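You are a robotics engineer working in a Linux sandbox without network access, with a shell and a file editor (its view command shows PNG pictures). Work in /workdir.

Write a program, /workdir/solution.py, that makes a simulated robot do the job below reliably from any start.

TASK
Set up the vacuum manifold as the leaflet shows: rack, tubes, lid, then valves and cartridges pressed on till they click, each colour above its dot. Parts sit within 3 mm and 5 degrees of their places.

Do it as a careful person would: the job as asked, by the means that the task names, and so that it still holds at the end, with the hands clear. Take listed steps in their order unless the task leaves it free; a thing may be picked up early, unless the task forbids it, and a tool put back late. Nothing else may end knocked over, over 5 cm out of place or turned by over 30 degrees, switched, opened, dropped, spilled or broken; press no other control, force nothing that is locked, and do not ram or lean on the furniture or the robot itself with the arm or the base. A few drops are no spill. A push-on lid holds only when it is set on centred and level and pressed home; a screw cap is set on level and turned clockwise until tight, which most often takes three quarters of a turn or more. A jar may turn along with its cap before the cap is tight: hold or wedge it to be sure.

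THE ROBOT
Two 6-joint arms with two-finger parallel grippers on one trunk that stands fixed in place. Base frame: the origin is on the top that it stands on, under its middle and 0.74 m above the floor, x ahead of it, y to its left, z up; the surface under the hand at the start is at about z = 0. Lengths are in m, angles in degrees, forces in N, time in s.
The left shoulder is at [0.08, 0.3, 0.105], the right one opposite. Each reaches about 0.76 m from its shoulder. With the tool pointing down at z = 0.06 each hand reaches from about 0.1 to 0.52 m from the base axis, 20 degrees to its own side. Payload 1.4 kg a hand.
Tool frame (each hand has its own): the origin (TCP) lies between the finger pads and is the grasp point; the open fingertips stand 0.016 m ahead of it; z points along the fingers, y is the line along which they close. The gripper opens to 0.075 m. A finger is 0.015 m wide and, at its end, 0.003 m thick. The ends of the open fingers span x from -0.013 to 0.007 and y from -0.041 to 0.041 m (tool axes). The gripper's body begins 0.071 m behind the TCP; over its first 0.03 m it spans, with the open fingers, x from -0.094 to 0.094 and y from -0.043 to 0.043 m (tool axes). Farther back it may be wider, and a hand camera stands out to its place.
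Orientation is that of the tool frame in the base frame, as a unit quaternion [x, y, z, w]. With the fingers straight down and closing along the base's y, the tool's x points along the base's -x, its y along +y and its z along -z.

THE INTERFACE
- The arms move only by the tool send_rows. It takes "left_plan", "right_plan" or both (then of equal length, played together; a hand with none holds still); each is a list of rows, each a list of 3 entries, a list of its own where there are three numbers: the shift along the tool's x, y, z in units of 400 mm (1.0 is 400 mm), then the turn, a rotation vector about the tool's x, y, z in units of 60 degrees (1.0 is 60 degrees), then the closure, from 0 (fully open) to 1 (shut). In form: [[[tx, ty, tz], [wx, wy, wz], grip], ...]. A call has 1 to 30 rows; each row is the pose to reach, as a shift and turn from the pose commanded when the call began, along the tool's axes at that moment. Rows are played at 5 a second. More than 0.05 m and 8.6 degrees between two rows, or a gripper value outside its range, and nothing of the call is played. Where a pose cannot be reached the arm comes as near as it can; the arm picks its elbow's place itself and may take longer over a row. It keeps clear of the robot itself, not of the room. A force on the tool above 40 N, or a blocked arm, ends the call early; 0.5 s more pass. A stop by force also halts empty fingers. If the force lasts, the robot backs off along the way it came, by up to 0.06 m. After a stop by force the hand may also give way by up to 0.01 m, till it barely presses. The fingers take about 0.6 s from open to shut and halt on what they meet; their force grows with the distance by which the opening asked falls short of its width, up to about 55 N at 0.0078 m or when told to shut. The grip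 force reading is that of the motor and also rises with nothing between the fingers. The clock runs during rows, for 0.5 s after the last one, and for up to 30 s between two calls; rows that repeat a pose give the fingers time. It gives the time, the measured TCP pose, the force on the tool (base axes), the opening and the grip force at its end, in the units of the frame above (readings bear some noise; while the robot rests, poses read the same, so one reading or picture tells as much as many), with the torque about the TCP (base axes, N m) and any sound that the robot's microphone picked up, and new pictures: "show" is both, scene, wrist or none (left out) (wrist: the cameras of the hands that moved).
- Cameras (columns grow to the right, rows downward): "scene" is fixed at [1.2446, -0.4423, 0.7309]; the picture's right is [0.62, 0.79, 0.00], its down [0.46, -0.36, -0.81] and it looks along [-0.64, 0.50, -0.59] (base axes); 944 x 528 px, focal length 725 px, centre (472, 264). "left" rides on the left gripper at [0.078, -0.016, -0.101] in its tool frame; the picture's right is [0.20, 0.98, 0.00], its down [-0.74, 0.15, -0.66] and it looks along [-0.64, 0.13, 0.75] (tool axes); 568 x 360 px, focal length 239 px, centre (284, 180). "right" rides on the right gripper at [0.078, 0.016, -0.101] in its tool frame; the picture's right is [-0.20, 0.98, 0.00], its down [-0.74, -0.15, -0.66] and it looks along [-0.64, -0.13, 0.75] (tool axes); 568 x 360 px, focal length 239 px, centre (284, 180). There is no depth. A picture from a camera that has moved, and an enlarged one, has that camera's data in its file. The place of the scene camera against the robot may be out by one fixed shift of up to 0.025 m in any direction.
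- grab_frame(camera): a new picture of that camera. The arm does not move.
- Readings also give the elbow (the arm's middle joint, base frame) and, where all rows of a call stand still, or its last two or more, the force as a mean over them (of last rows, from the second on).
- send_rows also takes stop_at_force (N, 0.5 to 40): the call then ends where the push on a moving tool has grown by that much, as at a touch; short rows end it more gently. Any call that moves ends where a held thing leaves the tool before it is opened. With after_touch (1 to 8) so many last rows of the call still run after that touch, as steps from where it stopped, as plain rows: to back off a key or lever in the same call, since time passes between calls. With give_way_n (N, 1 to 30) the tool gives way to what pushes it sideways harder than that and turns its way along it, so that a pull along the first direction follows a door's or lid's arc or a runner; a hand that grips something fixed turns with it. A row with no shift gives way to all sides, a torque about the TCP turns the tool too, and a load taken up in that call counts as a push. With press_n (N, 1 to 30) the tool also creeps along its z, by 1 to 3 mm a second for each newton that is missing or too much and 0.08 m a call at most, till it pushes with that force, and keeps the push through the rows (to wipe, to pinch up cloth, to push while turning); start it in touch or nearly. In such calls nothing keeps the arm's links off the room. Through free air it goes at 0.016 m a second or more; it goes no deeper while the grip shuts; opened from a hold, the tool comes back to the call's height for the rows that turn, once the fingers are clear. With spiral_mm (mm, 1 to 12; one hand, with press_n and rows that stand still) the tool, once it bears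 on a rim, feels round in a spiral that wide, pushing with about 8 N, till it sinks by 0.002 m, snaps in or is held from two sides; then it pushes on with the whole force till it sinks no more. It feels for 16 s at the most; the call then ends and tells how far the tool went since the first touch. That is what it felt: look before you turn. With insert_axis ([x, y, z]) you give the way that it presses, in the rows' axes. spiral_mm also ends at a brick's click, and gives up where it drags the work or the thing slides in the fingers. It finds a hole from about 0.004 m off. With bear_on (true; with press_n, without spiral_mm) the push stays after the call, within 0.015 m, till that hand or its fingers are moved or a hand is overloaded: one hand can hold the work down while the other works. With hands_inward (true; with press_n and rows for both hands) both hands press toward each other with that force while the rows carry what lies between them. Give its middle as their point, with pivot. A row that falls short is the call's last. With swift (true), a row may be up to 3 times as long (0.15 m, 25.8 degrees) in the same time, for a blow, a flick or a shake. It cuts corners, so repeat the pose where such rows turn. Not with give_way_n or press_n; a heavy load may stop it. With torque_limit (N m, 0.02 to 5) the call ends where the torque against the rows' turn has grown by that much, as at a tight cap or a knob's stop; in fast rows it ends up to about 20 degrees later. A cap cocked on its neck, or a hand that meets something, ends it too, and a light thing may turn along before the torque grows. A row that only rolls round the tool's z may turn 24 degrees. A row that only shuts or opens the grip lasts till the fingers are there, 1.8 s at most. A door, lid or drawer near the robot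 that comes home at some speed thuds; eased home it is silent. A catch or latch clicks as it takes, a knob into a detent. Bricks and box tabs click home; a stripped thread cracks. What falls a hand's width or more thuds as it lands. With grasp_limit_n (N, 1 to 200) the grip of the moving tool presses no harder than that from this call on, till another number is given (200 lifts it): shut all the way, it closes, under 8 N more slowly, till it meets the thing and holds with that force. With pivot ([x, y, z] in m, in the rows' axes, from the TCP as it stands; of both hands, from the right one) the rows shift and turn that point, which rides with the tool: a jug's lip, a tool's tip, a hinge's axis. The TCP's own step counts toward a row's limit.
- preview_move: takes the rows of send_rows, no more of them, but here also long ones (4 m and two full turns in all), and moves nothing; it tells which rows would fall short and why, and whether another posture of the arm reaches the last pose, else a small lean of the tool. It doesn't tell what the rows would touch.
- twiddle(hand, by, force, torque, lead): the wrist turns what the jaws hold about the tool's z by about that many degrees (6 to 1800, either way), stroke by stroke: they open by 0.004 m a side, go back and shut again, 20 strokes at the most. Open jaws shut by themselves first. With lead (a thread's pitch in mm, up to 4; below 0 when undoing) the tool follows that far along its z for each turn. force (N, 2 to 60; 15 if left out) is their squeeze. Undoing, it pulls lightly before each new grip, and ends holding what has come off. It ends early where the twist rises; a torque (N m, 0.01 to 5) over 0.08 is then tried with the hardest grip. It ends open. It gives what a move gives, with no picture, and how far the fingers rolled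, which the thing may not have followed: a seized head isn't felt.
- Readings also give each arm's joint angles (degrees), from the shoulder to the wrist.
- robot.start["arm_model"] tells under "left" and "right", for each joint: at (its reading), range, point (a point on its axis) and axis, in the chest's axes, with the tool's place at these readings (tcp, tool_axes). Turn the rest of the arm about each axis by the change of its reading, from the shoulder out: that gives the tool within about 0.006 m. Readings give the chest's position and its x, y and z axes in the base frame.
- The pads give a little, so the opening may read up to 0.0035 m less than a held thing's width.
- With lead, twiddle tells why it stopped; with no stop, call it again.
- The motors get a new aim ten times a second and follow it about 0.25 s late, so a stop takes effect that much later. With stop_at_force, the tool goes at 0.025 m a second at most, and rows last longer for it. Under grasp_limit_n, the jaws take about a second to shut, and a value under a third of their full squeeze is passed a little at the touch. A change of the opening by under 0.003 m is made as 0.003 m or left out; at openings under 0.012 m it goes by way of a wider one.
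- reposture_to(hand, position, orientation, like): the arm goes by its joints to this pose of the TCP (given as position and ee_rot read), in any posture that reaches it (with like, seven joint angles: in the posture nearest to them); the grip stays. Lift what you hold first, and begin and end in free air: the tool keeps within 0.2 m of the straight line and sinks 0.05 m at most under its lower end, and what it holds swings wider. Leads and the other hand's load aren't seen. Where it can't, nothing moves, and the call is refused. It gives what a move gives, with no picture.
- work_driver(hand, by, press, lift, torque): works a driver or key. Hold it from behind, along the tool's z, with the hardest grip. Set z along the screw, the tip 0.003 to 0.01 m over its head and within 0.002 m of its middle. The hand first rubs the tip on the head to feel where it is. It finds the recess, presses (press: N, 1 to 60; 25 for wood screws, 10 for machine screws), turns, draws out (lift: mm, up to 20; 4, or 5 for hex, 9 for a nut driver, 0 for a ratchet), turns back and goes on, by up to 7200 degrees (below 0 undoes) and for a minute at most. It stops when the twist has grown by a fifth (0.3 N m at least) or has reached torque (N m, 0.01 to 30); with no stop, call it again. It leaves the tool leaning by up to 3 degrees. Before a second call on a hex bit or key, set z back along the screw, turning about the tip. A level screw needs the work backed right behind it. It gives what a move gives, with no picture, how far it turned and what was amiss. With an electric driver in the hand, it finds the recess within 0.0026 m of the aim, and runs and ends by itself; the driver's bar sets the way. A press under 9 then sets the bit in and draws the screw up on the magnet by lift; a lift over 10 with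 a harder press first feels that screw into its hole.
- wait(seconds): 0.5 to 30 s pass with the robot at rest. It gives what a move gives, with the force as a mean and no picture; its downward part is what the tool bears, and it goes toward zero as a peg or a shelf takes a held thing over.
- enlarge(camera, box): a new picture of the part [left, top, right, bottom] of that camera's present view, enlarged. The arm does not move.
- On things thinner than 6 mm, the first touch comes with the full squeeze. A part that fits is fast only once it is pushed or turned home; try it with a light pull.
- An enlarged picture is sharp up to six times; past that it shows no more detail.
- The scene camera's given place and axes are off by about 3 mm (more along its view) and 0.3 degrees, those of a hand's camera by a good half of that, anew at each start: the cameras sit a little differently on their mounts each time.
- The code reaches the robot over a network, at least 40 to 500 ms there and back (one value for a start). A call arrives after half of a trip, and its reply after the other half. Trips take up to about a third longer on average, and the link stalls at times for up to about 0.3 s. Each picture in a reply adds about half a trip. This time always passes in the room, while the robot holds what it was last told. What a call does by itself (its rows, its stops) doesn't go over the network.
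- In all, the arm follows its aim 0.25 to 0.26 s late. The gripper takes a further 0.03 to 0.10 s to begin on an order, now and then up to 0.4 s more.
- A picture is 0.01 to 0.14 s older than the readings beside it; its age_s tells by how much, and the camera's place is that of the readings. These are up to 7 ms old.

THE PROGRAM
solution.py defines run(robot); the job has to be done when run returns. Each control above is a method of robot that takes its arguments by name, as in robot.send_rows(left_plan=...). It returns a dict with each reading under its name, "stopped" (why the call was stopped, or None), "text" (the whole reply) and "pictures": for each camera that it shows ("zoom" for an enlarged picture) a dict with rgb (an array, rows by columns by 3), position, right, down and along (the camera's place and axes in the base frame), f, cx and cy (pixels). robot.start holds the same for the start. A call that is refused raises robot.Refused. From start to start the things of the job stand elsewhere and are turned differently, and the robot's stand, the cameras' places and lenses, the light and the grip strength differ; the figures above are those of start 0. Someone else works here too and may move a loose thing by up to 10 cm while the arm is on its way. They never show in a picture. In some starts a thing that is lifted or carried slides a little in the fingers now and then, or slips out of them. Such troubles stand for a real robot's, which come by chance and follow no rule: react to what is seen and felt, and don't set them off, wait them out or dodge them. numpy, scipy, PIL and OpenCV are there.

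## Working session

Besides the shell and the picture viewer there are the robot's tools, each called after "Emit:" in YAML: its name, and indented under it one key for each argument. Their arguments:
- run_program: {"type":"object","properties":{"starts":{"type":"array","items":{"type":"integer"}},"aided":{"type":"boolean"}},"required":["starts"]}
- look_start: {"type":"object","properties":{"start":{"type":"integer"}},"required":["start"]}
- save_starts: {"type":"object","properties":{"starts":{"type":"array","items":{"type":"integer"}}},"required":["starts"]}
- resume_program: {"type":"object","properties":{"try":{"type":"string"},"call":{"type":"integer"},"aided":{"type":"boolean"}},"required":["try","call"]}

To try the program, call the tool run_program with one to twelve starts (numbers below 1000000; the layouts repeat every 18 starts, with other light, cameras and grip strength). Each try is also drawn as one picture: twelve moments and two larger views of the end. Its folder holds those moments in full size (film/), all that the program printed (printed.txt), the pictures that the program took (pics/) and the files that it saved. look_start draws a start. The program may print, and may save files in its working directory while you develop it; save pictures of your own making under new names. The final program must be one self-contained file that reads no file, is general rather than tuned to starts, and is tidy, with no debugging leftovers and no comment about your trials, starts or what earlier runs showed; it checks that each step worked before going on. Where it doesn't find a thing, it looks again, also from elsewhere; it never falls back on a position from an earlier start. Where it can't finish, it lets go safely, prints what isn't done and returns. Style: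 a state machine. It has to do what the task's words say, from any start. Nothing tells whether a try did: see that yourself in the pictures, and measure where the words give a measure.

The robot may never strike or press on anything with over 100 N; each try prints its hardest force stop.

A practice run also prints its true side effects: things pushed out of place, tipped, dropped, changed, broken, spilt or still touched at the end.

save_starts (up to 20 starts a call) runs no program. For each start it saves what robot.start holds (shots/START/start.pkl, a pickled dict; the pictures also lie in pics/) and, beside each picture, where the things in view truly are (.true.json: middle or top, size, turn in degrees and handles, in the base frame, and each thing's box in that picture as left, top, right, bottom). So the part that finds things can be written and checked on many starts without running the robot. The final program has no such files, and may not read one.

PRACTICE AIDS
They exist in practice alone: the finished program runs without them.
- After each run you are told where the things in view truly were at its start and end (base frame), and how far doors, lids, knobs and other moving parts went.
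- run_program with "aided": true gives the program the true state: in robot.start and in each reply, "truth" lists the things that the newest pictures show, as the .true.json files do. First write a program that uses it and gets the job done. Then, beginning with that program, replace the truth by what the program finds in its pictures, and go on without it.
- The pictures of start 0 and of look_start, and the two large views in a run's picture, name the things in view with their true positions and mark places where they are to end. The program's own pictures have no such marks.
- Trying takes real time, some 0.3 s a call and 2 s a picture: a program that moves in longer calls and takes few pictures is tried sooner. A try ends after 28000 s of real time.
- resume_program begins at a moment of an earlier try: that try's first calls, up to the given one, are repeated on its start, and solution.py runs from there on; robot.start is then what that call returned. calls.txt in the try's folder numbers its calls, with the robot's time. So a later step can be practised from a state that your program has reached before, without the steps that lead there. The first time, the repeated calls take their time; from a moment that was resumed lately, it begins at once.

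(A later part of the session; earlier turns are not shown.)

```bash
cd /workdir; cat src/10_geometry.py src/20_shapes.py
```

```text
"""Sets up a vacuum manifold: rack, tubes, lid, valves and cartridges.

The program keeps a solid model of the bench.  Every picture is matched against that model, and
one Kalman filter turns the matches into the places of the things, the errors of the cameras and
the errors of the arms.  Grasps and paths are searched in the same model.  A state machine takes
the parts in the leaflet's order and checks each one before it goes on.
Units are metres, radians and newtons; poses are 4 x 4 matrices.
"""
import collections
import functools
import itertools
import re

import cv2
import numpy as np
from scipy import ndimage
from scipy.sparse.csgraph import dijkstra
from scipy.spatial import ConvexHull, cKDTree
from scipy.spatial.transform import Rotation

MM = 0.001
DEG = np.pi / 180
UP = np.array([0.0, 0.0, 1.0])


# ---------------------------------------------------------------------------------------------
# Poses
# ---------------------------------------------------------------------------------------------

def turn(axis, angle):
    """Rotation(s) about a coordinate axis, as poses."""
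    angle = np.asarray(angle, float)
    pose = np.zeros(angle.shape + (4, 4))
    i, j = (axis + 1) % 3, (axis + 2) % 3
    pose[..., axis, axis] = pose[..., 3, 3] = 1
    pose[..., i, i] = pose[..., j, j] = np.cos(angle)
    pose[..., j, i] = np.sin(angle)
    pose[..., i, j] = -pose[..., j, i]
    return pose


def shift(x=0.0, y=0.0, z=0.0):
    """Translation(s), as poses."""
    x, y, z = np.broadcast_arrays(x, y, z)
    pose = np.zeros(x.shape + (4, 4)) + np.eye(4)
    pose[..., 0, 3], pose[..., 1, 3], pose[..., 2, 3] = x, y, z
    return pose


def inverse(pose):
    out = np.zeros(pose.shape)
    out[..., :3, :3] = np.swapaxes(pose[..., :3, :3], -1, -2)
    out[..., :3, 3:] = -out[..., :3, :3] @ pose[..., :3, 3:]
    out[..., 3, 3] = 1
    return out


def carry(pose, points):
    """Points (n x 3, or one) of a frame, expressed in its parent."""
    points = np.asarray(points)
    if points.ndim == 1:
        return pose[..., :3, :3] @ points + pose[..., :3, 3]
    return points @ np.swapaxes(pose[..., :3, :3], -1, -2) + pose[..., None, :3, 3]


def nudge(twist):
    """Pose(s) from a shift and a rotation vector."""
    twist = np.asarray(twist, float)
    pose = shift(twist[..., 0], twist[..., 1], twist[..., 2])
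    pose[..., :3, :3] = Rotation.from_rotvec(twist[..., 3:]).as_matrix()
    return pose


def twist_of(pose):
    return np.concatenate([pose[..., :3, 3], Rotation.from_matrix(pose[..., :3, :3]).as_rotvec()], -1)


def adjoint(pose):
    """Maps twists of a frame to twists of its parent."""
    out = np.zeros((6, 6))
    out[:3, :3] = out[3:, 3:] = pose[:3, :3]
    out[:3, 3:] = np.cross(pose[:3, 3], pose[:3, :3].T).T
    return out


def norm(vectors):
    return np.sqrt(np.einsum("...i,...i->...", vectors, vectors))


def unit(vectors):
    return vectors / np.maximum(norm(vectors), 1e-12)[..., None]


def thinned(points, count):
    return points[::max(len(points) // count, 1)]


def is_near(first, second, distance, angle):
    off = twist_of(inverse(first) @ second)
    return norm(off[:3]) < distance and norm(off[3:]) < angle


def yaw_of(pose):
    return np.arctan2(pose[..., 1, 0], pose[..., 0, 0])


def lean_of(pose):
    return np.arccos(np.clip(pose[..., 2, 2], -1, 1))


def flat(x, y, z, yaw):
    return shift(x, y, z) @ turn(2, yaw)


def ring(axis, count):
    """Unit vectors spread evenly around an axis."""
    angle = (np.arange(count) * 2 * np.pi / count)[:, None]
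    first = unit(np.cross(axis, (1.0, 0.1, 0.2)))
    return np.cos(angle) * first + np.sin(angle) * np.cross(axis, first)


def grid(*axes):
    """All combinations of the values, one array an axis."""
    return [a.ravel() for a in np.meshgrid(*axes, indexing="ij")]


# ---------------------------------------------------------------------------------------------
# Arm kinematics (joint angles are counted alike for both arms)
# ---------------------------------------------------------------------------------------------

SIDES = {"left": 1, "right": -1}
SHOULDER = {hand: np.array([0.06, 0.3 * side, 0.105]) for hand, side in SIDES.items()}
JOINT_AXES = (2, 1, 1, 1, 0, 2)
LINKS = np.array([[0.02, 0, 0], [0, 0, 0.264], [-0.06, 0, 0.245], [0, 0, 0.074], [0, 0, 0],
                  [0.044, 0, 0.1664]])
JOINT_LOW = np.array([-148, -88, 2, -88, -88, -118]) * DEG
JOINT_HIGH = np.array([148, 118, 175, 88, 88, 118]) * DEG
STRETCHED = np.arctan2(-LINKS[2, 0], LINKS[2, 2])
LINK_MASSES = (0.0, 1.47, 0.98, 0.47, 0.40, 0.55)
LINK_CENTRES = np.array([[0, 0, 0], [0, 0, 0.13], [-0.054, 0, 0.122], [-0.05, 0, 0.058],
                         [0, 0, 0.004], [0, 0, 0.075]])


def other(hand):
    return "left" if hand == "right" else "right"


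def mirrored(hand, degrees):
    """A posture that is given for the left arm in degrees, for either arm."""
    return np.asarray(degrees) * DEG * np.where([1, 0, 0, 0, 1, 1], SIDES[hand], 1)


def link_poses(hand, joints):
    """Poses of the six links and of the tool."""
    pose, poses = shift(*SHOULDER[hand]), []
    for k, axis in enumerate(JOINT_AXES):
        poses.append(pose @ turn(axis, joints[..., k]))
        pose = poses[-1] @ shift(*LINKS[k])
    return poses + [pose]


def tool_pose(hand, joints):
    return link_poses(hand, joints)[-1]


def solve_joints(hand, pose):
    """Joint angles for tool pose(s); NaN beyond the arm's length.  Ranges are not checked."""
    wrist = carry(pose, -LINKS[5]) - SHOULDER[hand]
    swing = np.arctan2(wrist[..., 1], wrist[..., 0])
    in_plane = turn(2, -swing) @ pose
    side = -np.arcsin(np.clip(in_plane[..., 1, 2], -1, 1))
    pitch = np.arctan2(in_plane[..., 0, 2], in_plane[..., 2, 2]) % (2 * np.pi)
    out = np.hypot(wrist[..., 0], wrist[..., 1]) - LINKS[0, 0] - LINKS[3, 2] * np.sin(pitch)
    high = wrist[..., 2] - LINKS[3, 2] * np.cos(pitch)
    upper, fore = norm(LINKS[1]), norm(LINKS[2])
    cosine = (out ** 2 + high ** 2 - upper ** 2 - fore ** 2) / (2 * upper * fore)
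    bend = np.arccos(np.where(np.abs(cosine) <= 1, cosine, np.nan))
    lift = np.arctan2(out, high) - np.arctan2(fore * np.sin(bend), upper + fore * np.cos(bend))
    elbow = bend + STRETCHED
    roll = yaw_of(turn(0, -side) @ turn(1, -pitch) @ in_plane)
    return np.stack([swing, lift, elbow, pitch - lift - elbow, side, roll], -1)


def joint_twists(hand, joints):
    """Twist of the tool about the base origin for each joint (6 x 6, a column a joint)."""
    poses = link_poses(hand, joints)
    axes = np.stack([poses[k][..., :3, axis] for k, axis in enumerate(JOINT_AXES)], -2)
    points = np.stack([pose[..., :3, 3] for pose in poses[:6]], -2)
    return np.swapaxes(np.concatenate([np.cross(points, axes), axes], -1), -1, -2)


def force_torques(twists, point, force):
    """Torques that a force at a point puts on the joints."""
    wrench = np.concatenate(np.broadcast_arrays(force, np.cross(point, force)), -1)
    return np.einsum("...i,...ij->...j", wrench, twists)


def weight_torques(hand, joints):
    """Torques that the arm's own weight puts on the joints."""
    poses, twists = link_poses(hand, joints), joint_twists(hand, joints)
    return sum(force_torques(twists, carry(poses[k], centre), -9.81 * mass * UP) * (np.arange(6) <= k)
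               for k, (mass, centre) in enumerate(zip(LINK_MASSES, LINK_CENTRES)))


# ---------------------------------------------------------------------------------------------
# Solid models (dimensions in mm)
# ---------------------------------------------------------------------------------------------

COLOURS = ("red", "yellow", "green", "blue")
PAINTS = {  # colour of a face that looks up, in a picture balanced on the bench; opacity
    "unknown": ((110, 95, 60), 1), "bench": ((165, 185, 100), 1), "dark": ((54, 54, 39), 1),
    "grey": ((135, 131, 90), 1), "white": ((222, 204, 132), 1), "red": ((170, 42, 20), 1),
    "yellow": ((210, 174, 14), 1), "green": ((44, 120, 38), 1), "blue": ((44, 72, 98), 1),
    "hand": ((62, 56, 38), 1), "milky": ((188, 170, 100), 1), "paper": ((205, 188, 125), 1),
    "shade": ((80, 77, 50), 1), "glass": ((112, 125, 68), 0.45), "clear": ((215, 200, 130), 0.25)}
PAINT = {name: k for k, name in enumerate(PAINTS)}
PAINT_RGB = np.array([rgb for rgb, _ in PAINTS.values()], float)
PAINT_OPACITY = np.array([opacity for _, opacity in PAINTS.values()], float)


class Hull:
    """A convex solid.  Its lines (start, end, radius) are the edges that pictures are matched on."""

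    def __init__(self, corners, paint, lines=(), hard=True):
        self.corners = corners = np.array(corners, float) * MM
        hull = ConvexHull(corners)
        self.triangles = corners[hull.simplices]
        self.planes = self.faces = np.unique(hull.equations.round(7), axis=0)
        self.centre = (corners.min(0) + corners.max(0)) / 2
        self.reach = norm(corners - self.centre).max()
        self.paint, self.hard = PAINT[paint], hard
        self.lines = [(np.array(a) * MM, np.array(b) * MM, radius * MM) for a, b, radius in lines]
        self.circles = []

    def hit(self, origin, rays):
        """Distance along each ray to the solid (inf for a miss) and the normal there."""
        slope = rays @ self.faces[:, :3].T
        slope[np.abs(slope) < 1e-12] = 1e-12
        reach = -(self.faces[:, :3] @ origin + self.faces[:, 3]) / slope
        entries = np.where(slope < 0, reach, -np.inf)
        near, far = entries.max(1), np.where(slope > 0, reach, np.inf).min(1)
        return np.where((near < far) & (near > 0), near, np.inf), self.faces[entries.argmax(1), :3]

    def distance(self, points):
        return (points @ self.planes[:, :3].T + self.planes[:, 3]).max(-1)

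    def skin(self, spacing):
        points = []
        for triangle in self.triangles:
            count = int(norm(triangle - np.roll(triangle, 1, 0)).max() / spacing) + 1
            u, v = np.triu_indices(count + 1)
            points += list(np.column_stack([u, v - u, count - v]) @ triangle / count)
        touching = (np.abs(points @ self.planes[:, :3].T + self.planes[:, 3]) < 0.01 * MM).sum(1)
        return np.array(points)[np.argsort(-touching, kind="stable")]


class Box(Hull):
    def __init__(self, x, y, z, paint, bevel=0.0, traced=True, hard=True):
        spans = [(-s, s) if np.isscalar(s) else s for s in (x, y, z)]
        core = np.array(list(itertools.product(*[(a + bevel, b - bevel) for a, b in spans])))
        lines = [(core[i], core[i | bit], bevel) for i in range(8) for bit in (1, 2, 4) if not i & bit]
        super().__init__(list(itertools.product(*spans)), paint, lines if traced else (), hard)
        self.half = np.ptp(spans, axis=1) * MM / 2
        if bevel:
            normals = unit(np.array([n for n in itertools.product((-1.0, 0.0, 1.0), repeat=3) if n.count(0) == 1]))
            offsets = ((core @ normals.T).max(0) + bevel) * MM
            self.faces = np.vstack([self.planes, np.column_stack([normals, -offsets])])

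    def distance(self, points):
        beyond = np.abs(points - self.centre) - self.half
        return norm(np.maximum(beyond, 0)) + np.minimum(beyond.max(-1), 0)


class Rod:
    """A cylinder between two points."""

    def __init__(self, start, end, radius, paint, traced=True, hard=True):
        start, end = np.array(start, float) * MM, np.array(end, float) * MM
        self.centre, self.axis = (start + end) / 2, unit(end - start)
        self.half, self.radius = norm(end - start) / 2, radius * MM
        self.reach = np.hypot(self.half, self.radius)
        self.corners = np.vstack([point + np.sqrt(2) * self.radius * ring(self.axis, 4) for point in (start, end)])
        self.paint, self.hard = PAINT[paint], hard
        thick = self.half > 0.3 * MM
        self.lines = [(start, end, self.radius)] if traced and thick else []
        self.circles = [(point, self.axis, self.radius) for point in (end, start)[:1 + thick] if traced]

    def hit(self, origin, rays):
        origin = origin - self.centre
        height, climb = origin @ self.axis, rays @ self.axis
        climb[np.abs(climb) < 1e-12] = 1e-12
        start, drift = origin - height * self.axis, rays - climb[:, None] * self.axis
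        a, b = (drift ** 2).sum(1) + 1e-15, drift @ start
        square = b ** 2 - a * (start @ start - self.radius ** 2)
        root = np.sqrt(np.maximum(square, 0))
        cap, wall = (-np.sign(climb) * self.half - height) / climb, (-b - root) / a
        near = np.maximum(cap, wall)
        far = np.minimum((np.sign(climb) * self.half - height) / climb, (root - b) / a)
        normal = np.where((cap > wall)[:, None], -np.sign(climb)[:, None] * self.axis,
                          (start + wall[:, None] * drift) / self.radius)
        return np.where((square > 0) & (near < far) & (near > 0), near, np.inf), normal

    def distance(self, points):
        points = points - self.centre
        height = points @ self.axis
        radial = np.sqrt(np.maximum((points ** 2).sum(-1) - height ** 2, 0)) - self.radius
        axial = np.abs(height) - self.half
        return np.hypot(np.maximum(radial, 0), np.maximum(axial, 0)) + np.minimum(np.maximum(radial, axial), 0)

    def skin(self, spacing):
        heights = np.linspace(-self.half, self.half, int(2 * self.half / spacing) + 2)
        around = self.radius * ring(self.axis, max(int(2 * np.pi * self.radius / spacing), 4))
        return np.vstack([self.centre + height * self.axis + around for height in np.roll(heights, 1)])


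def skin_points(solids, spacing):
    """Points on the hard solids' surfaces, about so far apart; corners and edges come first."""
    points = np.vstack([solid.skin(spacing) for solid in solids if solid.hard])
    kept = np.ones(len(points), bool)
    for first, second in sorted(cKDTree(points).query_pairs(0.65 * spacing)):
        kept[second] &= not kept[first]
    return points[kept]


def post(x, y, low, high, radius, paint, **options):
    return Rod((x, y, low), (x, y, high), radius, paint, **options)


def disc(x, y, z, radius, paint, traced=True):
    return post(x, y, z, z + 0.05, radius, paint, traced=traced, hard=False)


PORT_X = {colour: (k - 1.5) * 44 * MM for k, colour in enumerate(COLOURS)}
SLOT_X = (np.arange(4) - 1.5) * 52 * MM
SLOT_Y = {"valve": -62 * MM, "cartridge": 0.0, "tube": 62 * MM}
RAIL_TOP = {"valve": 20 * MM, "cartridge": 36 * MM, "tube": 46 * MM}
BOARD_TOP = 8 * MM
TANK_FLOOR, TANK_RIM = 12 * MM, 124 * MM
RACK_FLOOR, RACK_DECK = 4 * MM, 60 * MM
LID_SEAT, LID_TOP = 25.5 * MM, 53 * MM
TIP = 8 * MM
LENGTH = {"tube": 100 * MM, "valve": 29 * MM, "cartridge": 74 * MM}


def stand_shape(_):
    solids = [Box(110, 95, (0, 8), "dark", 2)]
    for kind, hole in (("valve", 3.5), ("cartridge", 8.5), ("tube", 8.9)):
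        y, top = SLOT_Y[kind] / MM, RAIL_TOP[kind] / MM
        solids.append(Box(100, (y - 15, y + 15), (8, top - 0.05), "shade"))
        solids.append(Box(100, (y - 15, y + 15), (top - 0.05, top), "grey", traced=False, hard=False))
        solids += [disc(x / MM, y, top, hole, "dark", traced=kind != "tube") for x in SLOT_X]
    return solids


def board_shape(_):
    return [Box(115, 115, (0, 8), "dark", 2)]


def leaflet_shape(_):
    sheet = [(x, y + back, z) for x in (-208, 208) for y, z in ((0, 0), (155, 260)) for back in (0, 4)]
    prop = [(x, y, z) for x in (-208, 208) for y, z in ((10, 0), (180, 0), (180, 3), (12, 3))]
    return [Hull(sheet, "paper"), Hull(prop, "unknown")]


def tank_shape(_):
    solids = [Box(108, 52, (0, 12), "dark", 2.5),
              Box(96, (-46.3, -46), (17, 41), "white", traced=False, hard=False),
              Box(96, (-46, -45.8), (17, 41), "unknown", traced=False, hard=False),
              Rod((126, -8, 85), (126, 8, 85), 20, "hand"),
              Rod((126, -8.05, 85), (126, -8, 85), 17.5, "white", traced=False, hard=False),
              Rod((102, 0, 52), (154, 0, 52), 7, "unknown", traced=False)]
    for side in (-1, 1):
        solids.append(Box(102, sorted((38 * side, 46 * side)), (12, 124), "glass", traced=False))
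        solids.append(Box(sorted((94 * side, 102 * side)), 38, (12, 124), "glass", traced=False))
    return solids + [Rod((x / MM, -46.1, 29), (x / MM, -46.4, 29), 9, colour, traced=False, hard=False)
                     for colour, x in PORT_X.items()]


def rack_shape(_):
    solids = [Box(92.5, 36.5, (0, 4), "white", 1.5), Box(91, 18, (15, 20), "white"),
              Box(91, 18, (55, 60), "white"), Box(8, 6, (60, 98), "white", 2)]
    solids += [post(x, y, 4, 55, 3, "white") for x in (-84, 84) for y in (-12, 12)]
    return solids + [disc(x / MM, 0, z, 10.5, "unknown", traced=False) for x in PORT_X.values() for z in (20, 60)]


def lid_shape(_):
    solids = [Box(104, 48, (28, 36), "white", 2), Box(86, 14, (36, 53), "white"),
              Box(102, 46, (25.5, 28), "dark", traced=False)]
    solids += [post(x, y, 0, 28, 3.5, "unknown", traced=False) for x in (-89.5, 89.5) for y in (-33, 33)]
    for colour, x in PORT_X.items():
        solids += [disc(x / MM, 0, 53, 12, colour), disc(x / MM, 0, 53.05, 5, "white")]
    return solids


def tube_shape(colour):
    return [post(0, 0, 74.5, 100, 8, colour), post(0, 0, 0, 74.5, 8, "clear", traced=False)]


def valve_shape(colour):
    return [post(0, 0, 8, 29, 8, colour), post(0, 0, 0, 8, 2.2, "white", traced=False)]


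def cartridge_shape(colour):
    return [post(0, 0, 51.5, 72.5, 7.8, colour), post(0, 0, 72.5, 74, 10.7, colour),
            post(0, 0, 30, 51.5, 7.7, "milky"), post(0, 0, 12, 30, 7.7, "white"),
            post(0, 0, 0, 12, 2.2, "white", traced=False)]


SHAPES = {"stand": stand_shape, "leaflet": leaflet_shape, "board": board_shape, "tank": tank_shape,
          "rack": rack_shape, "lid": lid_shape, "tube": tube_shape, "valve": valve_shape,
          "cartridge": cartridge_shape}


def finger_shape(side):
    """A finger in the tool frame, with its pad in the plane y = 0."""
    def wedge(outline):
        return Hull([(x, side * y, z) for x, z, thick in outline for y in (0, thick)], "hand")
    return [wedge([(3.5, 18, 3), (-7, 18, 3), (6.5, -10, 9), (-33, -10, 9)]),
            wedge([(6.5, -10, 9), (-33, -10, 9), (6.5, -48, 23), (-68, -48, 23)]),
            wedge([(6.5, -48, 23), (-68, -48, 23), (-92, -56, 23), (6.5, -72, 23), (-92, -72, 23)])]


def hand_shape(side):
    return [Box((-92, 5), 48, (-92, -64), "hand", traced=False),
            post(-44, 0, -200, -92, 31, "hand", traced=False),
            Rod((-20, 5 * side, -135), (86, 17 * side, -112), 7, "hand", traced=False)]


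FINGER_SHAPES = {side: finger_shape(side) for side in (-1, 1)}
HAND_SHAPES = {hand: hand_shape(-side) for hand, side in SIDES.items()}
CAMERA_SHAPE = [Box(12, 12, (-24, -1), "hand", traced=False)]
LINK_SHAPES = [
    [post(0, 0, -105, 0, 45, "unknown", traced=False), Rod((20, -50, 0), (20, 50, 0), 42, "unknown", traced=False)],
    [post(0, 0, 0, 264, 42, "unknown", traced=False)],
    [Rod((0, -50, 0), (0, 50, 0), 42, "unknown", traced=False),
     Rod((-60, 0, 10), (-60, 0, 245), 38, "unknown", traced=False),
     Rod((0, 0, 0), (-60, 0, 40), 38, "unknown", traced=False),
     Rod((-60, -42, 245), (-60, 42, 245), 36, "unknown", traced=False)],
    [Rod((-100, 0, 74), (-30, 0, 74), 36, "unknown", traced=False),
     Rod((0, 0, 0), (-70, 0, 60), 38, "unknown", traced=False)]]
FIXTURE_SHAPE = [  # the mast, the arms' feet, the bench's upstand, the counter beside it and its instrument
    post(0, 0, 0, 75, 52, "unknown", traced=False), post(0, 0, 75, 900, 25, "unknown", traced=False),
    Box((22, 98), (198, 402), (0, 22), "unknown", traced=False),
    Box((22, 98), (-402, -198), (0, 22), "unknown", traced=False),
    Box((-100, 1150), (420, 440), (0, 55), "unknown", traced=False),
    Box((-350, 440), (432, 800), (0, 138), "unknown", traced=False),
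    Box((-350, 310), (535, 800), (138, 330), "unknown", traced=False)]
```

```bash
cd /workdir; cat src/80_task.py
```

```text
# ---------------------------------------------------------------------------------------------
# The job, as a state machine: each state does one step, checks it, and names the next state
# ---------------------------------------------------------------------------------------------

PARKED = (60, -30, 75, 82, 0, 0)
OVERVIEWS = ((0, -20, 115, 68, 43, -98), (17, -2, 89, 69, 51, -73), (-6, -11, 47, 71, 11, 105),
             (-1, 31, 50, 55, 43, 109), (-55, -25, 124, 41, -37, 70))
MOUTHS = {"rack": (112 * MM,), "tube": (56 * MM, 16 * MM), "lid": (LID_SEAT,), "valve": (TIP,), "cartridge": (TIP,)}
TOLERANCES = {"rack": spread((1, 1, 3), (1.2, 1.2, 0.5)), "tube": spread((1.3, 1.3, 3), (2, 2, 8)),
              "lid": spread((1, 1, 3), (1.2, 1.2, 0.5)), "valve": spread((0.6, 0.6, 2.5), (1.5, 1.5, 8)),
              "cartridge": spread((0.6, 0.6, 2.5), (1.5, 1.5, 8))}
SQUEEZE = {"tube": 30}
PUSHES = FULL_PUSH + np.array([-1, 2, 5, 8, 11])


def seated_pose(thing):
    """Where a thing has to get, turned about its axis as it is now if that is free."""
    holder, seat = seat_on(thing.world, thing)
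    spin = yaw_of(inverse(holder.pose()) @ thing.pose())
    return holder.pose() @ seat @ turn(2, {"lid": 0, "rack": np.pi * np.round(spin / np.pi)}.get(thing.kind, spin))


class Job:
    MOST_PICKS, MOST_SEARCHES, MOST_SETBACKS = 16, 9, 40

    def __init__(self, robot):
        self.robot, self.world, self.random = robot, World(robot.start), np.random.default_rng(0)
        self.eyes = Eyes(robot, self.world, self.random)
        self.arms = {hand: Arm(robot, self.world, hand, self.random) for hand in SIDES}
        self.thing, self.arm = self.world.rack, self.arms["left"]
        self.errand = self.stance = self.stopped = None
        self.tries = collections.Counter()

    def run(self, state):
        while state:
            try:
                state = state()
            except (Setback, self.robot.Refused) as setback:
                print(f"Setback: {setback}")
                self.stopped = setback.arm if isinstance(setback, Stopped) else None
                state = self.recover if self.count("setbacks") < self.MOST_SETBACKS + 8 else None
        undone = [thing.name for thing in self.pending()]
        print("Not in place: " + ", ".join(undone) if undone else "The manifold is set up.")

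    # Helpers

    def count(self, *key):
        self.tries[key] += 1
        return self.tries[key]

    def giving_up(self):
        return self.tries["setbacks", ] >= self.MOST_SETBACKS

    def order(self):
        """The things in the leaflet's order; of a kind the farthest comes first, so that none is in the way."""
        world = self.world
        colours = sorted(COLOURS, key=lambda colour: -norm(carry(world.tank.pose(), (PORT_X[colour], 0, 0))))
        tubes, valves, cartridges = ([world.parts[kind, colour] for colour in colours] for kind in ("tube",) + PUSH_FITS)
        return [world.rack] + tubes + [world.lid] + valves + cartridges

    def pending(self):
        """The things that haven't been fitted, or are no longer seen to be."""
        return [thing for thing in self.order()
                if not (thing.fitted and thing.known and is_near(seated_pose(thing), thing.pose(), 6 * MM, 12 * DEG))]

    def seat_ready(self):
        """Whether all is in place that comes before the present thing."""
        return self.world.tank.known and self.pending()[0].kind == self.thing.kind and not self.giving_up()

    def missing(self):
        """What has to be looked for: things that aren't known, and the tank while it may be the other way round."""
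        world = self.world
        return [thing for thing in [world.tank] + self.order() + [world.stand, world.leaflet, world.board]
                if not thing.known or thing is world.tank and thing.sureness < SURE / 3]

    def park(self, hand):
        if travel(self.world.arms[hand].joints(), mirrored(hand, PARKED)) > 0.05:
            self.arms[hand].travel_to(mirrored(hand, PARKED))

    def go(self, hand, goal):
        """Takes an arm to a posture; the other arm makes way if it has to."""
        postures = np.linspace(self.world.arms[hand].joints(), goal, 20)
        if self.tries["failures", self.thing] > 1 or not arms_apart(self.world, hand, postures).all():
            self.park(other(hand))
        self.arms[hand].travel_to(goal)

    def watch(self, hand, points):
        """Takes an idle arm to where its camera shows some points."""
        goal = self.eyes.lookout(hand, points)
        if travel(self.world.arms[hand].joints(), goal) > 0.01:
            self.arms[hand].travel_to(goal)

    def seat_pose(self):
        return seated_pose(self.thing)

    def tool_over_seat(self, height):
        return self.seat_pose() @ shift(z=height) @ inverse(self.thing.local)

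    def height_over_seat(self):
        return (inverse(self.seat_pose()) @ self.thing.pose())[2, 3]

    def in_socket(self):
        return self.thing.kind in PUSH_FITS and is_near(self.seat_pose(), self.thing.pose(), TIP - 2 * MM, 8 * DEG)

    def come_in(self):
        """Brings the hand the last way to its stance."""
        arm, stance = self.arm, self.stance
        arm.settle(shift(*stance.way) @ stance.tool, np.zeros(3), spread(2.5, 3), 2)
        arm.glide(stance.tool)
        if arm.settle(stance.tool, np.zeros(3), spread(1.3, 2.5), 2) > 4:
            raise Setback(f"the fingers don't get to the {self.thing.name}")

    def holding(self):
        return self.arm.held() and self.arm.opening() > max(self.stance.width - 6 * MM, 1.2 * MM)

    def check_grip(self):
        if not self.holding():
            raise Setback(f"the {self.thing.name} isn't in the fingers")

    def expect_jostling(self):
        """What the present thing touches on its way in may shift a little."""
        for holder in seat_on(self.world, self.thing)[0].lineage():
            holder.loosen(SEATED.get(holder.kind, 6 * RESTING))

    def look_at_work(self, sought=()):
        """Looks at the present thing with all three cameras."""
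        thing, hand = self.thing, self.arm.hand
        focus = thing.middle() - (0.02 if thing.kind in PUSH_FITS else 0.05) * UP
        span = 0.26 if thing.kind in PUSH_FITS else 0.42
        views = [self.eyes.whole(hand)] + [self.eyes.close_up(camera, focus, span) for camera in ("scene", other(hand))]
        return observe(self.world, views, sought)

    def look_around(self, sought):
        """Looks at the whole bench, with each hand's camera from where it is."""
        halves = (0.58, 0.22)[:1 + any(thing.colour for thing in sought)]
        views = [self.eyes.whole(camera) for camera in self.world.cameras]
        observe(self.world, views + [self.eyes.close_up("scene", (x, 0.07, 0.03), 0.7) for x in halves], sought, ANYWHERE)

    # States

    def survey(self):
        """Looks over the bench from several sides, which also shows how the arms and cameras are off."""
        world, overview = self.world, self.tries["overviews", ]
        if overview == len(OVERVIEWS):
            return self.choose
        for hand, arm in self.arms.items():
            arm.travel_to(mirrored(hand, OVERVIEWS[overview]))
        if not world.things():
            observe(world, [self.eyes.whole("scene")], [world.stand], ANYWHERE)
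        self.look_around([thing for thing in world.large if not thing.known])
        self.count("overviews")
        return self.survey

    def choose(self):
        """Takes the next thing in order; of a kind, one that is hard to see or to get at waits."""
        world, pending = self.world, self.pending()
        if self.giving_up():
            return self.leave
        if not pending:
            return self.review if self.count("reviews") == 1 else self.leave
        self.thing = min((thing for thing in pending if thing.kind == pending[0].kind),
                         key=lambda thing: self.tries["inspections", thing] // 2 + self.tries["searches", thing] // 3)
        if any(thing in (self.thing, world.tank) or self.tries["searches", thing] < 2 for thing in self.missing()):
            return self.search
        self.errand = Errand(world, self.thing, self.random)
        return self.reach

    def search(self):
        """Looks for what is missing, each time from other places."""
        missing = sorted(self.missing(), key=lambda thing: thing not in (self.world.tank, self.thing))
        attempt = [self.count("searches", thing) for thing in missing][0]
        if attempt > self.MOST_SEARCHES and missing[0] in (self.thing, self.world.tank):
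            print(f"The {missing[0].name} can't be found.")
            return self.leave
        for hand in self.arm.hand, other(self.arm.hand):
            if attempt % 3:
                self.go(hand, mirrored(hand, OVERVIEWS[(attempt - 1) % len(OVERVIEWS)]))
            else:
                self.watch(hand, missing[0].middle() + 0.04 * ring(UP, 6))
        self.look_around([thing for thing in missing if not thing.known])
        for thing in set(missing) - set(self.missing()):
            self.tries["searches", thing] = 0
        return self.choose

    def reach(self):
        """Brings an open hand close to the thing, and sees whether it still is where it was."""
        thing, world = self.thing, self.world
        if self.count("picks", thing) > self.MOST_PICKS:
            print(f"The {thing.name} can't be put in place.")
            return self.leave
        stance = self.errand.first_move(self.tries["failures", thing], self.tries["inspections", thing])
        if not stance:
            return self.inspect
        self.stance, self.arm = stance, self.arms[stance.hand]
        planned = untwisted(thing, thing.pose())
        if abs(self.arm.opening() - stance.opening) > 1.5 * MM:
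            self.arm.set_opening(stance.opening)
        self.go(stance.hand, world.joints_for(stance.hand, shift(*stance.way) @ stance.tool))
        observe(world, [self.eyes.whole(stance.hand), self.eyes.close_up("scene", thing.middle(), 0.2 + 2 * thing.reach)], [thing])
        if not thing.known or thing not in self.pending() or not self.seat_ready():
            return self.choose
        moved = untwisted(thing, thing.pose()) @ inverse(planned)
        if thing.kind == "rack" and moved[0, 0] < 0:
            moved = thing.pose() @ turn(2, np.pi) @ inverse(planned)
        if not is_near(stance.tool, moved @ stance.tool, 6 * MM, 6 * DEG):
            return self.reach
        if stance.stroke.any():
            return self.push_out
        self.stance = stance._replace(pose=moved @ stance.pose, tool=moved @ stance.tool)
        return self.grasp

    def inspect(self):
        """No grasp is in reach: takes a closer look at how the thing lies."""
        hand = list(SIDES)[self.count("inspections", self.thing) % 2]
        self.park(other(hand))
        self.watch(hand, carry(self.thing.pose(), self.thing.skin[::10]))
        observe(self.world, [self.eyes.close_up(camera, self.thing.middle(), 0.35) for camera in (hand, "scene")], [self.thing])
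        return self.choose

    def push_out(self):
        """Pushes the thing out into the open."""
        thing, arm, stance = self.thing, self.arm, self.stance
        self.come_in()
        arm.glide(shift(*stance.stroke) @ stance.tool, stride=5 * MM, free_air=False)
        arm.glide(shift(*stance.way - 5 * MM * unit(stance.stroke)) @ arm.tool())
        thing.put(shift(*stance.stroke) @ thing.pose(), spread(5, 10))
        return self.inspect

    def grasp(self):
        """Closes the fingers on the thing and lifts it, unless it only has to be pressed home."""
        thing, arm, stance = self.thing, self.arm, self.stance
        self.come_in()
        arm.set_opening(0, grasp_limit_n=SQUEEZE.get(thing.kind, 200))
        if abs(arm.opening() - stance.width + 1 * MM) > 3.2 * MM:
            thing.known = False
            raise Setback(f"the fingers missed the {thing.name}")
        off = twist_of(inverse(arm.tool()) @ stance.tool) * (SLIDING > 0)
        unsure = np.sqrt(np.diag(self.world.doubt(thing, arm.frame, arm.tool()))) * (SLIDING > 0)
        thing.put(arm.tool() @ nudge(off) @ inverse(stance.tool) @ stance.pose, np.hypot(unsure, SLIDING / 3) + GRIPPED,
                  arm.frame, arm.tool())
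        thing.fitted, arm.clicked, self.tries["carries", ] = False, False, 0
        if self.in_socket():
            return self.press
        arm.glide(shift(z=stance.lift) @ arm.tool())
        self.check_grip()
        return self.carry

    def carry(self):
        """Takes the thing over its seat, or over a free spot from where it can be taken better."""
        thing, arm = self.thing, self.arm
        seat_open = self.count("carries") <= 5 and self.seat_ready()
        stance, at_seat = self.errand.put_down(arm.hand, seat_open)
        if not stance or self.tries["carries", ] > 8:
            return self.set_down
        self.stance = stance
        self.go(arm.hand, self.world.joints_for(arm.hand, shift(z=stance.lift) @ stance.tool))
        self.check_grip()
        return self.align if at_seat else self.lay_down

    def lay_down(self):
        """Lays the thing on the free spot."""
        thing, arm, stance = self.thing, self.arm, self.stance
        observe(self.world, [self.eyes.whole(arm.hand), self.eyes.close_up("scene", thing.middle(), 0.3 + 2 * thing.reach)])
        tool = stance.pose @ inverse(thing.local)
        if not is_near(tool, stance.tool, 4 * MM, 6 * DEG):
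            return self.carry
        arm.glide(shift(z=-3 * MM) @ tool, stride=5 * MM, free_air=False)
        pose = shift(*(thing.middle() - carry(stance.pose, thing.centre))[:2]) @ stance.pose
        gaps = carry(pose, thing.skin)[:, 2].min() - np.array([0, TANK_RIM - LID_SEAT])
        thing.put(shift(z=-np.abs(gaps).min()) @ pose, 2 * freedom(thing, pose))
        arm.let_go(stance.opening, stance.way)
        return self.reach if self.seat_ready() else self.choose

    def set_down(self):
        """No planned spot can be reached: lowers the thing on to what is under it."""
        thing, arm = self.thing, self.arm
        tools = shift(z=-np.arange(0, 0.4, 2 * MM)) @ arm.tool()
        postures = self.world.joints_for(arm.hand, tools)
        postures = postures[:1 + np.cumprod(joint_margin(postures[1:]) > 0).sum()]
        gaps = Room(self.world, self.world.obstacles(thing)).clearance(arm.hand, postures, arm.opening(), 0.0, thing)
        arm.glide(tools[np.cumprod(gaps[1:] > GRAZE).sum()], free_air=False)
        thing.put(thing.pose(), spread(5, 10))
        thing.known = False
        arm.let_go(arm.opening() + 14 * MM, 0.03 * unit(UP - arm.tool()[:3, 2]))
        return self.choose

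    def align(self):
        """Holds the thing just over the mouth of its seat, by sight."""
        thing, arm, mouth = self.thing, self.arm, MOUTHS[self.thing.kind][0]
        self.watch(other(arm.hand), carry(self.seat_pose(), np.vstack([ring(UP, 4) * 6 * MM + z * UP for z in (mouth, mouth + 0.025)])))
        for look in range(2):
            self.look_at_work()
            if not self.seat_ready():
                raise Setback(f"the seat of the {thing.name} isn't seen in its place")
            if not is_near(self.tool_over_seat(ENTRY[thing.kind] - self.stance.lift), self.stance.tool, 8 * MM, 6 * DEG):
                return self.back_out
            if not look:
                arm.glide(self.tool_over_seat(mouth + 6 * MM))
            arm.settle(self.tool_over_seat(mouth + 6 * MM), thing.local[:3, 3], TOLERANCES[thing.kind], 4)
            self.check_grip()
        return self.set_on if thing.kind in PUSH_FITS else self.insert

    def insert(self):
        """Lowers the thing into its seat; where it catches on a rim, it feels around for the way in."""
        thing, arm = self.thing, self.arm
        self.expect_jostling()
        lowest = ENTRY[thing.kind] - self.stance.lift
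        heights = [mouth - 14 * MM for mouth in MOUTHS[thing.kind] if mouth - 14 * MM > lowest + 5 * MM] + [lowest + 2 * MM]
        for height in heights:
            arm.glide(self.tool_over_seat(height), stride=5 * MM, free_air=False)
            for radius in (2.5 * MM, 5 * MM, None):
                if self.height_over_seat() < height + 8.5 * MM:
                    break
                if not radius:
                    return self.back_out
                arm.feel_around(self.tool_over_seat(self.height_over_seat() - 12 * MM), thing.pose(), radius,
                                0 if thing.colour else radius / thing.reach)
                arm.glide(self.tool_over_seat(height), stride=5 * MM, free_air=False)
        self.check_grip()
        if thing.kind == "rack":
            self.look_at_work()
        arm.settle(self.tool_over_seat(lowest + 2 * MM), thing.local[:3, 3], TOLERANCES[thing.kind], 3)
        return self.release

    def set_on(self):
        """Sets the tip of a push fit on its socket, which has to hold it up."""
        self.expect_jostling()
        self.arm.glide(self.tool_over_seat(-2 * MM), stride=4 * MM, free_air=False)
        return self.press if 1 * MM < self.height_over_seat() < TIP + 5 * MM else self.back_out

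    def press(self):
        """Presses a push fit till it clicks.  One that sticks halfway would take the lid along, so it is let go."""
        arm = self.arm
        for push, force in enumerate(PUSHES):
            on_rim = self.height_over_seat() > TIP - 2.5 * MM
            if on_rim and push > 2 or not self.holding():
                break
            if on_rim and push:
                arm.feel_around(self.tool_over_seat(-6 * MM), self.thing.pose(), (1 + 2 * push) * MM, 0.0)
            arm.press(force)
            if arm.clicked:
                return self.release
        return self.release if self.in_socket() else self.back_out

    def back_out(self):
        """The thing didn't go in, or has shifted in the fingers: lifts it for another try."""
        self.arm.glide(shift(z=max(ENTRY[self.thing.kind] - self.height_over_seat(), 0)) @ self.arm.tool(), free_air=False)
        self.check_grip()
        return self.carry

    def release(self):
        """Lets go of the seated thing."""
        thing, holder, pose = self.thing, seat_on(self.world, self.thing)[0], self.seat_pose()
        thing.put(pose, SEATED[thing.kind], holder, pose)
        thing.fitted = self.arm.clicked or thing.kind not in PUSH_FITS
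        self.arm.let_go(self.stance.opening, self.stance.way)
        return self.verify

    def verify(self):
        """Looks whether the thing sits where it should; if need be, again from elsewhere."""
        thing = self.thing
        if thing not in self.look_at_work([thing]):
            self.watch(self.arm.hand, carry(self.seat_pose(), thing.skin[::10]))
            self.look_at_work([thing])
        if thing.known and thing.kind not in PUSH_FITS:
            thing.fitted = is_near(self.seat_pose(), thing.pose(), 3 * MM, 5 * DEG)
        if thing in self.pending():
            raise Setback(f"the {thing.name} doesn't sit in its place")
        thing.put(thing.pose(), SEATED[thing.kind] / 2, seat_on(self.world, thing)[0], thing.pose())
        self.world.tank.regroup()
        return self.choose

    def recover(self):
        """Gets the hands out of trouble after a setback."""
        thing, arm = self.thing, self.arm
        self.count("failures", thing)
        if self.holding() and (arm.clicked or self.in_socket()):
            return self.release
        if arm.held() and not self.holding():
            thing.put(shift(z=-carry(thing.pose(), thing.skin)[:, 2].min()) @ thing.pose(), spread(5, 10))
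            thing.known, thing.sureness = False, 0.0
            return self.choose
        if not arm.held() and arm.closure == 1:
            arm.let_go(self.stance.opening, self.stance.way)
        elif self.stopped:
            self.stopped.back_off()
        if arm.held():
            return self.carry
        return self.inspect if self.errand and thing.known and self.tries["failures", thing] % 2 else self.survey

    def review(self):
        """Looks the finished work over once more."""
        for hand in self.arm.hand, other(self.arm.hand):
            self.go(hand, mirrored(hand, OVERVIEWS[1]))
        on_top = [self.world.parts["cartridge", colour] for colour in COLOURS]
        observe(self.world, [self.eyes.close_up(camera, self.world.lid.middle() + 0.04 * UP, 0.4) for camera in self.world.cameras], on_top)
        return self.choose

    def leave(self):
        """Takes the hands clear."""
        for hand in self.arm.hand, other(self.arm.hand):
            self.park(hand)


def run(robot):
    job = Job(robot)
    job.run(job.survey)
```

```bash
cd /workdir; cat src/70_arms.py src/75_eyes.py
```

```text
# ---------------------------------------------------------------------------------------------
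# Driving the arms
# ---------------------------------------------------------------------------------------------

WIDEST = 75 * MM
MASS = {"rack": 0.12, "lid": 0.18}


class Setback(Exception):
    """A step didn't work out."""


class Stopped(Setback):
    """The robot stopped a move of an arm."""

    def __init__(self, arm, reason):
        super().__init__(f"the {arm.hand} arm {reason}")
        self.arm = arm


def between(first, second, count):
    """Poses that lead evenly from one pose to another."""
    return first @ nudge(np.linspace(0, 1, count + 1)[1:, None] * twist_of(inverse(first) @ second))


class Arm:
    """One arm.  Its joints are soft and they stick, so each is commanded ahead of where it is to be: by
    what friction takes, which is learnt as the arm moves, and by what a load or a wanted push takes."""

    FRICTION = np.array([0.27, 0.45, 0.3, 0.45, 0.5, 0.4]) * DEG
    FRICTION_BY_LOAD = np.array([0.0, 0.083, 0.08, 0.25, 0.25, 0.25]) * DEG
    SAG = np.array([0.0, 0.2, 0.15, 0.0, 0.0, 0.0]) * DEG
    EASED = 0.6
    CHOICES = np.array(list(itertools.product((False, True), repeat=6)))

    def __init__(self, robot, world, hand, random):
        self.robot, self.world, self.hand, self.random = robot, world, hand, random
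        self.linkage, self.frame = world.arms[hand], world.hands[hand]
        self.command, self.command_known, self.closure = self.linkage.read, False, 0.0
        self.leads, self.clicked, self.trail = np.zeros((3, 6)), False, None

    def tool(self):
        return self.frame.pose()

    def opening(self):
        return self.world.openings[self.hand]

    def held(self):
        return self.world.held_by(self.hand)

    def note(self, reply):
        self.world.take_reading(reply)
        sounds = re.findall("snap|click|pop", str(reply.get("heard")))
        self.clicked = sounds[-1] != "pop" if sounds else self.clicked
        if reply["stopped"]:
            self.command, self.command_known = self.linkage.read, False
            raise Stopped(self, reply["stopped"])

    def fix_command(self):
        """Rows count from the commanded pose, which no reading tells; this sets it outright."""
        joints = np.clip(self.linkage.read - self.SAG, JOINT_LOW + DEG, JOINT_HIGH - DEG)
        pose = tool_pose(self.hand, joints)
        self.note(self.robot.reposture_to(hand=self.hand, position=pose[:3, 3].tolist(),
                                          orientation=Rotation.from_matrix(pose[:3, :3]).as_quat().tolist()))
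        self.command, self.command_known = joints, True

    def send(self, commands, **options):
        """Plays commanded postures, a row each, with more rows put in where a step is too long."""
        if not self.command_known:
            self.fix_command()
        steps = [self.command]
        for command in np.clip(commands, JOINT_LOW, JOINT_HIGH):
            step = twist_of(inverse(tool_pose(self.hand, steps[-1])) @ tool_pose(self.hand, command))
            length = max(norm(step[:3]) / 0.046, norm(step[3:]) / (8 * DEG)) / (3 if options.get("swift") else 1)
            steps += list(np.linspace(steps[-1], command, int(length) + 2)[1:])
        for part in np.array_split(steps[1:], (len(steps) + 28) // 30):
            twists = twist_of(inverse(tool_pose(self.hand, self.command)) @ tool_pose(self.hand, part))
            rows = [[(twist[:3] / 0.4).tolist(), (twist[3:] / (60 * DEG)).tolist(), self.closure] for twist in twists]
            reply = self.robot.send_rows(**{self.hand + "_plan": rows}, **options)
            self.command = part[-1]
            self.note(reply)

    def centred(self, readings, push=np.zeros(3)):
        """The commands that hold readings without any help from friction, and friction's hold either way."""
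        held, tools, twists = self.held(), tool_pose(self.hand, readings), joint_twists(self.hand, readings)
        torques = force_torques(twists, tools[..., :3, 3], push)
        if held:
            torques = force_torques(twists, carry(tools @ held.local, held.centre), push + 9.81 * MASS.get(held.kind, 0) * UP)
        friction = self.FRICTION + self.FRICTION_BY_LOAD * np.abs(weight_torques(self.hand, readings) - torques)
        return readings - self.SAG + torques / STIFFNESS, friction

    def follow(self, postures, free_air=True):
        """Moves through true postures, a row each.  In free air the strain is then eased, so that nothing creeps."""
        if (joint_margin(postures) < -2 * DEG).any():
            raise Setback(f"a pose is out of the {self.hand} arm's reach")
        linkage, start, each = self.linkage, self.linkage.read, np.arange(6)
        readings = start + linkage.reading_for(postures) - linkage.reading_for(linkage.joints())
        (commands, frictions), way, turned = self.centred(readings), np.zeros(6, int), start
        strain = np.clip(self.command - self.centred(start)[0], -self.EASED * frictions[0], self.EASED * frictions[0])
        for k, friction in enumerate(frictions):
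            ahead = readings[min(k + 2, len(readings) - 1)] if not k else readings[k]
            way = np.where(np.abs(ahead - turned) > 0.05 * DEG, np.sign(ahead - turned).astype(int), way)
            turned = np.where(way * (readings[k] - turned) > 0, readings[k], turned)
            lead = np.where(way, way * friction + self.leads[way, each], strain)
            commands[k] += lead
        self.trail = np.vstack([linkage.joints(), postures])
        eased = commands[-1] - (1 - self.EASED) * lead * np.abs(way)
        self.send(np.vstack([commands, commands[-1], commands[-1], eased] if free_air else [commands, commands[-1]]))
        if free_air:
            self.leads[way, each] += 0.5 * np.abs(way) * np.clip(readings[-1] - linkage.read, -0.5 * DEG, 0.5 * DEG)
            self.leads = np.clip(self.leads, -1.5 * DEG, 1.5 * DEG)

    def travel_to(self, goal):
        """Goes to a true posture on a free path."""
        if joint_margin(goal) < 0:
            raise Setback(f"a pose is out of the {self.hand} arm's reach")
        path = find_path(self.world, self.hand, goal, self.random)
        if path is None:
            raise Setback(f"the {self.hand} arm has no free path")
        postures, stride = [], 0.03 if self.held() else 0.04
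        for start, end in itertools.pairwise([self.linkage.joints()] + path):
            share = np.linspace(0, 1, int(travel(start, end) / stride) + 4)[1:, None]
            postures += list(start + (end - start) * (share - np.sin(2 * np.pi * share) / 8))
        self.follow(np.array(postures))

    def glide(self, *tools, stride=8 * MM, free_air=True):
        """Moves the tool on straight lines through poses."""
        legs = [between(first, second, int(norm(second[:3, 3] - first[:3, 3]) / stride) + 1)
                for first, second in itertools.pairwise((self.tool(),) + tools)]
        self.follow(self.world.joints_for(self.hand, np.concatenate(legs)), free_air)

    def settle(self, tool, point, tolerance, tries=5):
        """Brings the tool to a pose in free air, with as few joints as will do.  The tolerance is that of
        the place of a point (in the tool's frame) and of the turn.  Gives the miss as a share of it."""
        for left in range(tries, -1, -1):
            axes, joints = shift(*carry(tool, point)), self.linkage.joints()
            miss = twist_of(inverse(axes) @ tool @ inverse(self.tool()) @ axes) / tolerance
            if norm(miss) < 1 or not left:
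                return norm(miss)
            effects = (adjoint(inverse(axes)) @ joint_twists(self.hand, joints) / tolerance[:, None]) * self.CHOICES[:, None]
            moves = np.linalg.pinv(effects) @ miss
            scatter = norm(norm(np.swapaxes(effects, 1, 2)) * (0.05 * DEG + np.minimum(0.08 * np.abs(moves), 0.15 * DEG)))
            costs = np.hypot(norm((effects @ moves[..., None])[..., 0] - miss), scatter)
            self.follow(joints + moves[1 + costs[1:].argmin()] * np.array([[0.6], [1.0]]))

    def press(self, force):
        """Gives a short, firm push straight down, while every joint stays where it is."""
        forces = np.append(np.arange(0, min(force, 20), 4.5), force)
        readings = np.tile(self.linkage.read, (len(forces), 1))
        commands, frictions = self.centred(readings, -forces[:, None] * UP)
        commands += np.clip(commands - commands[0], -frictions, frictions)
        self.send(np.vstack([commands[1], commands[1:], commands[-2::-1]]), swift=True)

    def set_opening(self, opening, **options):
        self.closure = float(np.clip(1 - opening / WIDEST, 0, 1))
        self.send([self.command] * 2, **options)

    def feel_around(self, tool, axes, radius, twist):
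        """Circles outward around a pose, and twists to and fro about the upright through some axes' origin."""
        share, centre = np.linspace(0.2, 1, 16), shift(*axes[:3, 3])
        angle = 5 * np.pi * share
        circle = flat(radius * share * np.cos(angle), radius * share * np.sin(angle), 0.0, twist * share * np.sin(1.4 * angle))
        self.follow(self.world.joints_for(self.hand, centre @ circle @ inverse(centre) @ tool), free_air=False)

    def back_off(self):
        """Goes a little way back along the last move."""
        trail = self.trail[travel(self.trail, self.linkage.joints()).argmin()::-1]
        self.follow(trail[:1 + np.count_nonzero(np.cumsum(travel(trail[:-1], trail[1:])) < 0.08)], free_air=False)

    def let_go(self, opening, way):
        """Takes the strain off the joints, opens the fingers and draws back."""
        self.send([self.centred(self.linkage.read)[0]])
        self.set_opening(opening)
        self.glide(shift(*way) @ self.tool())


# ---------------------------------------------------------------------------------------------
# Looking
# ---------------------------------------------------------------------------------------------

def skeleton(world, hand, joints):
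    """Points along the middle of an arm and its hand."""
    links = link_poses(hand, joints)
    in_tool = np.array([(0, 0, 0), (-0.044, 0, -0.078), (-0.044, 0, -0.166), world.cameras[hand].local[:3, 3]])
    return np.concatenate([carry(links[1], LINKS[1:2] / 2), carry(links[2], np.linspace(0, LINKS[2], 4)), carry(links[-1], in_tool)], -2)


def arms_apart(world, hand, joints):
    """Whether postures of an arm keep well away from the other arm as it stands."""
    others = skeleton(world, other(hand), world.arms[other(hand)].joints())
    return norm(skeleton(world, hand, joints)[..., None, :] - others).min((-1, -2)) > 0.17


class Eyes:
    """Takes pictures, and finds places to take them from."""

    def __init__(self, robot, world, random):
        self.robot, self.world, self.random = robot, world, random
        self.lenses = {camera: Lens(robot.start["pictures"][camera]) for camera in world.cameras}
        self.bench_colours = {camera: [] for camera in world.cameras}

    def view(self, camera, picture):
        """Each camera's colours are balanced on the bench in its first pictures."""
        colours, usual = self.bench_colours[camera], PAINT_RGB[PAINT["bench"]]
        if len(colours) < 3 and (colour := bench_colour(picture["rgb"])) is not None:
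            colours.append(colour)
        return View(camera, picture, usual / np.median(colours or [usual], 0))

    def whole(self, camera):
        return self.view(camera, self.robot.grab_frame(camera=camera)["pictures"][camera])

    def close_up(self, camera, point, span):
        """A view that is about `span` wide around a point."""
        lens = self.lenses[camera]
        lens.pose = self.world.cameras[camera].pose()
        half = lens.size / 2 * np.clip(span * lens.scale(point) / lens.size[0], 1 / 6, 1)
        if half[0] > 0.4 * lens.size[0]:
            return self.whole(camera)
        middle = np.clip(lens.project(point), half, lens.size - half)
        box = [int(edge) for edge in (*(middle - half), *(middle + half))]
        return self.view(camera, self.robot.enlarge(camera=camera, box=box)["pictures"]["zoom"])

    def share_seen(self, camera, points, pose=None):
        """The share of some points that a camera sees, where it is or from a pose."""
        world, lens = self.world, self.lenses[camera]
        shapes = world.shapes(camera) if pose is None else world.still_shapes() + world.arm_shapes(other(camera))
        lens.pose = world.cameras[camera].pose() if pose is None else pose
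        eye = lens.pose[:3, 3]
        hits = Hits(shapes, eye, unit(points - eye))
        clear = (hits.depth > norm(points - eye) - 12 * MM) * np.where(hits.veils[PAINT["glass"]] < norm(points - eye), 0.7, 1)
        return (clear * lens.inside(lens.project(points), 10)).mean()

    def lookout(self, hand, points):
        """A posture from which a hand's camera shows some points, from a side that the other cameras lack."""
        world, middle, now = self.world, points.mean(0), self.world.arms[hand].joints()

        def across(pose):
            line = unit(middle - pose[..., :3, 3])
            return np.eye(3) - line[..., None] * line[..., None, :]

        known = 0.1 * np.eye(3) + sum(self.share_seen(camera, points) ** 2 * across(world.cameras[camera].pose())
                                      for camera in ("scene", other(hand)))
        drawn = self.random.uniform((-70, -45, 30, -40, -75, -110), (35, 45, 150, 82, 75, 110), (12000, 6))
        joints = np.vstack([now, mirrored(hand, drawn)])
        cameras = world.tool_at(hand, joints) @ world.cameras[hand].local
        seen, bones = carry(inverse(cameras), middle), skeleton(world, hand, joints)
        good = (np.abs(seen[:, 0]) < 0.7 * seen[:, 2]) & (seen[:, 1] > -0.5 * seen[:, 2]) & (seen[:, 1] < -0.3 * seen[:, 2])
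        good &= (norm(seen) < 0.5) & (norm(seen) > 0.22) & arms_apart(world, hand, joints)
        good &= (bones[..., 2].min(1) > 0.14) & (bones[..., 1].max(1) < 0.45) & (bones[..., 0].max(1) < 0.7)
        good &= (norm(bones - middle).min(1) > 0.18) & (cameras[:, 2, 3] - middle[2] > 0.3 * norm(seen))
        costs = 0.8 * travel(now, joints) + 3 * norm(seen) + 0.5 * (np.arange(len(joints)) > 0)
        best = min(np.flatnonzero(good)[:60], default=0, key=lambda k: costs[k] + np.trace(
            np.linalg.inv(known + self.share_seen(hand, points, cameras[k]) ** 2 * across(cameras[k]))))
        return joints[best]
```

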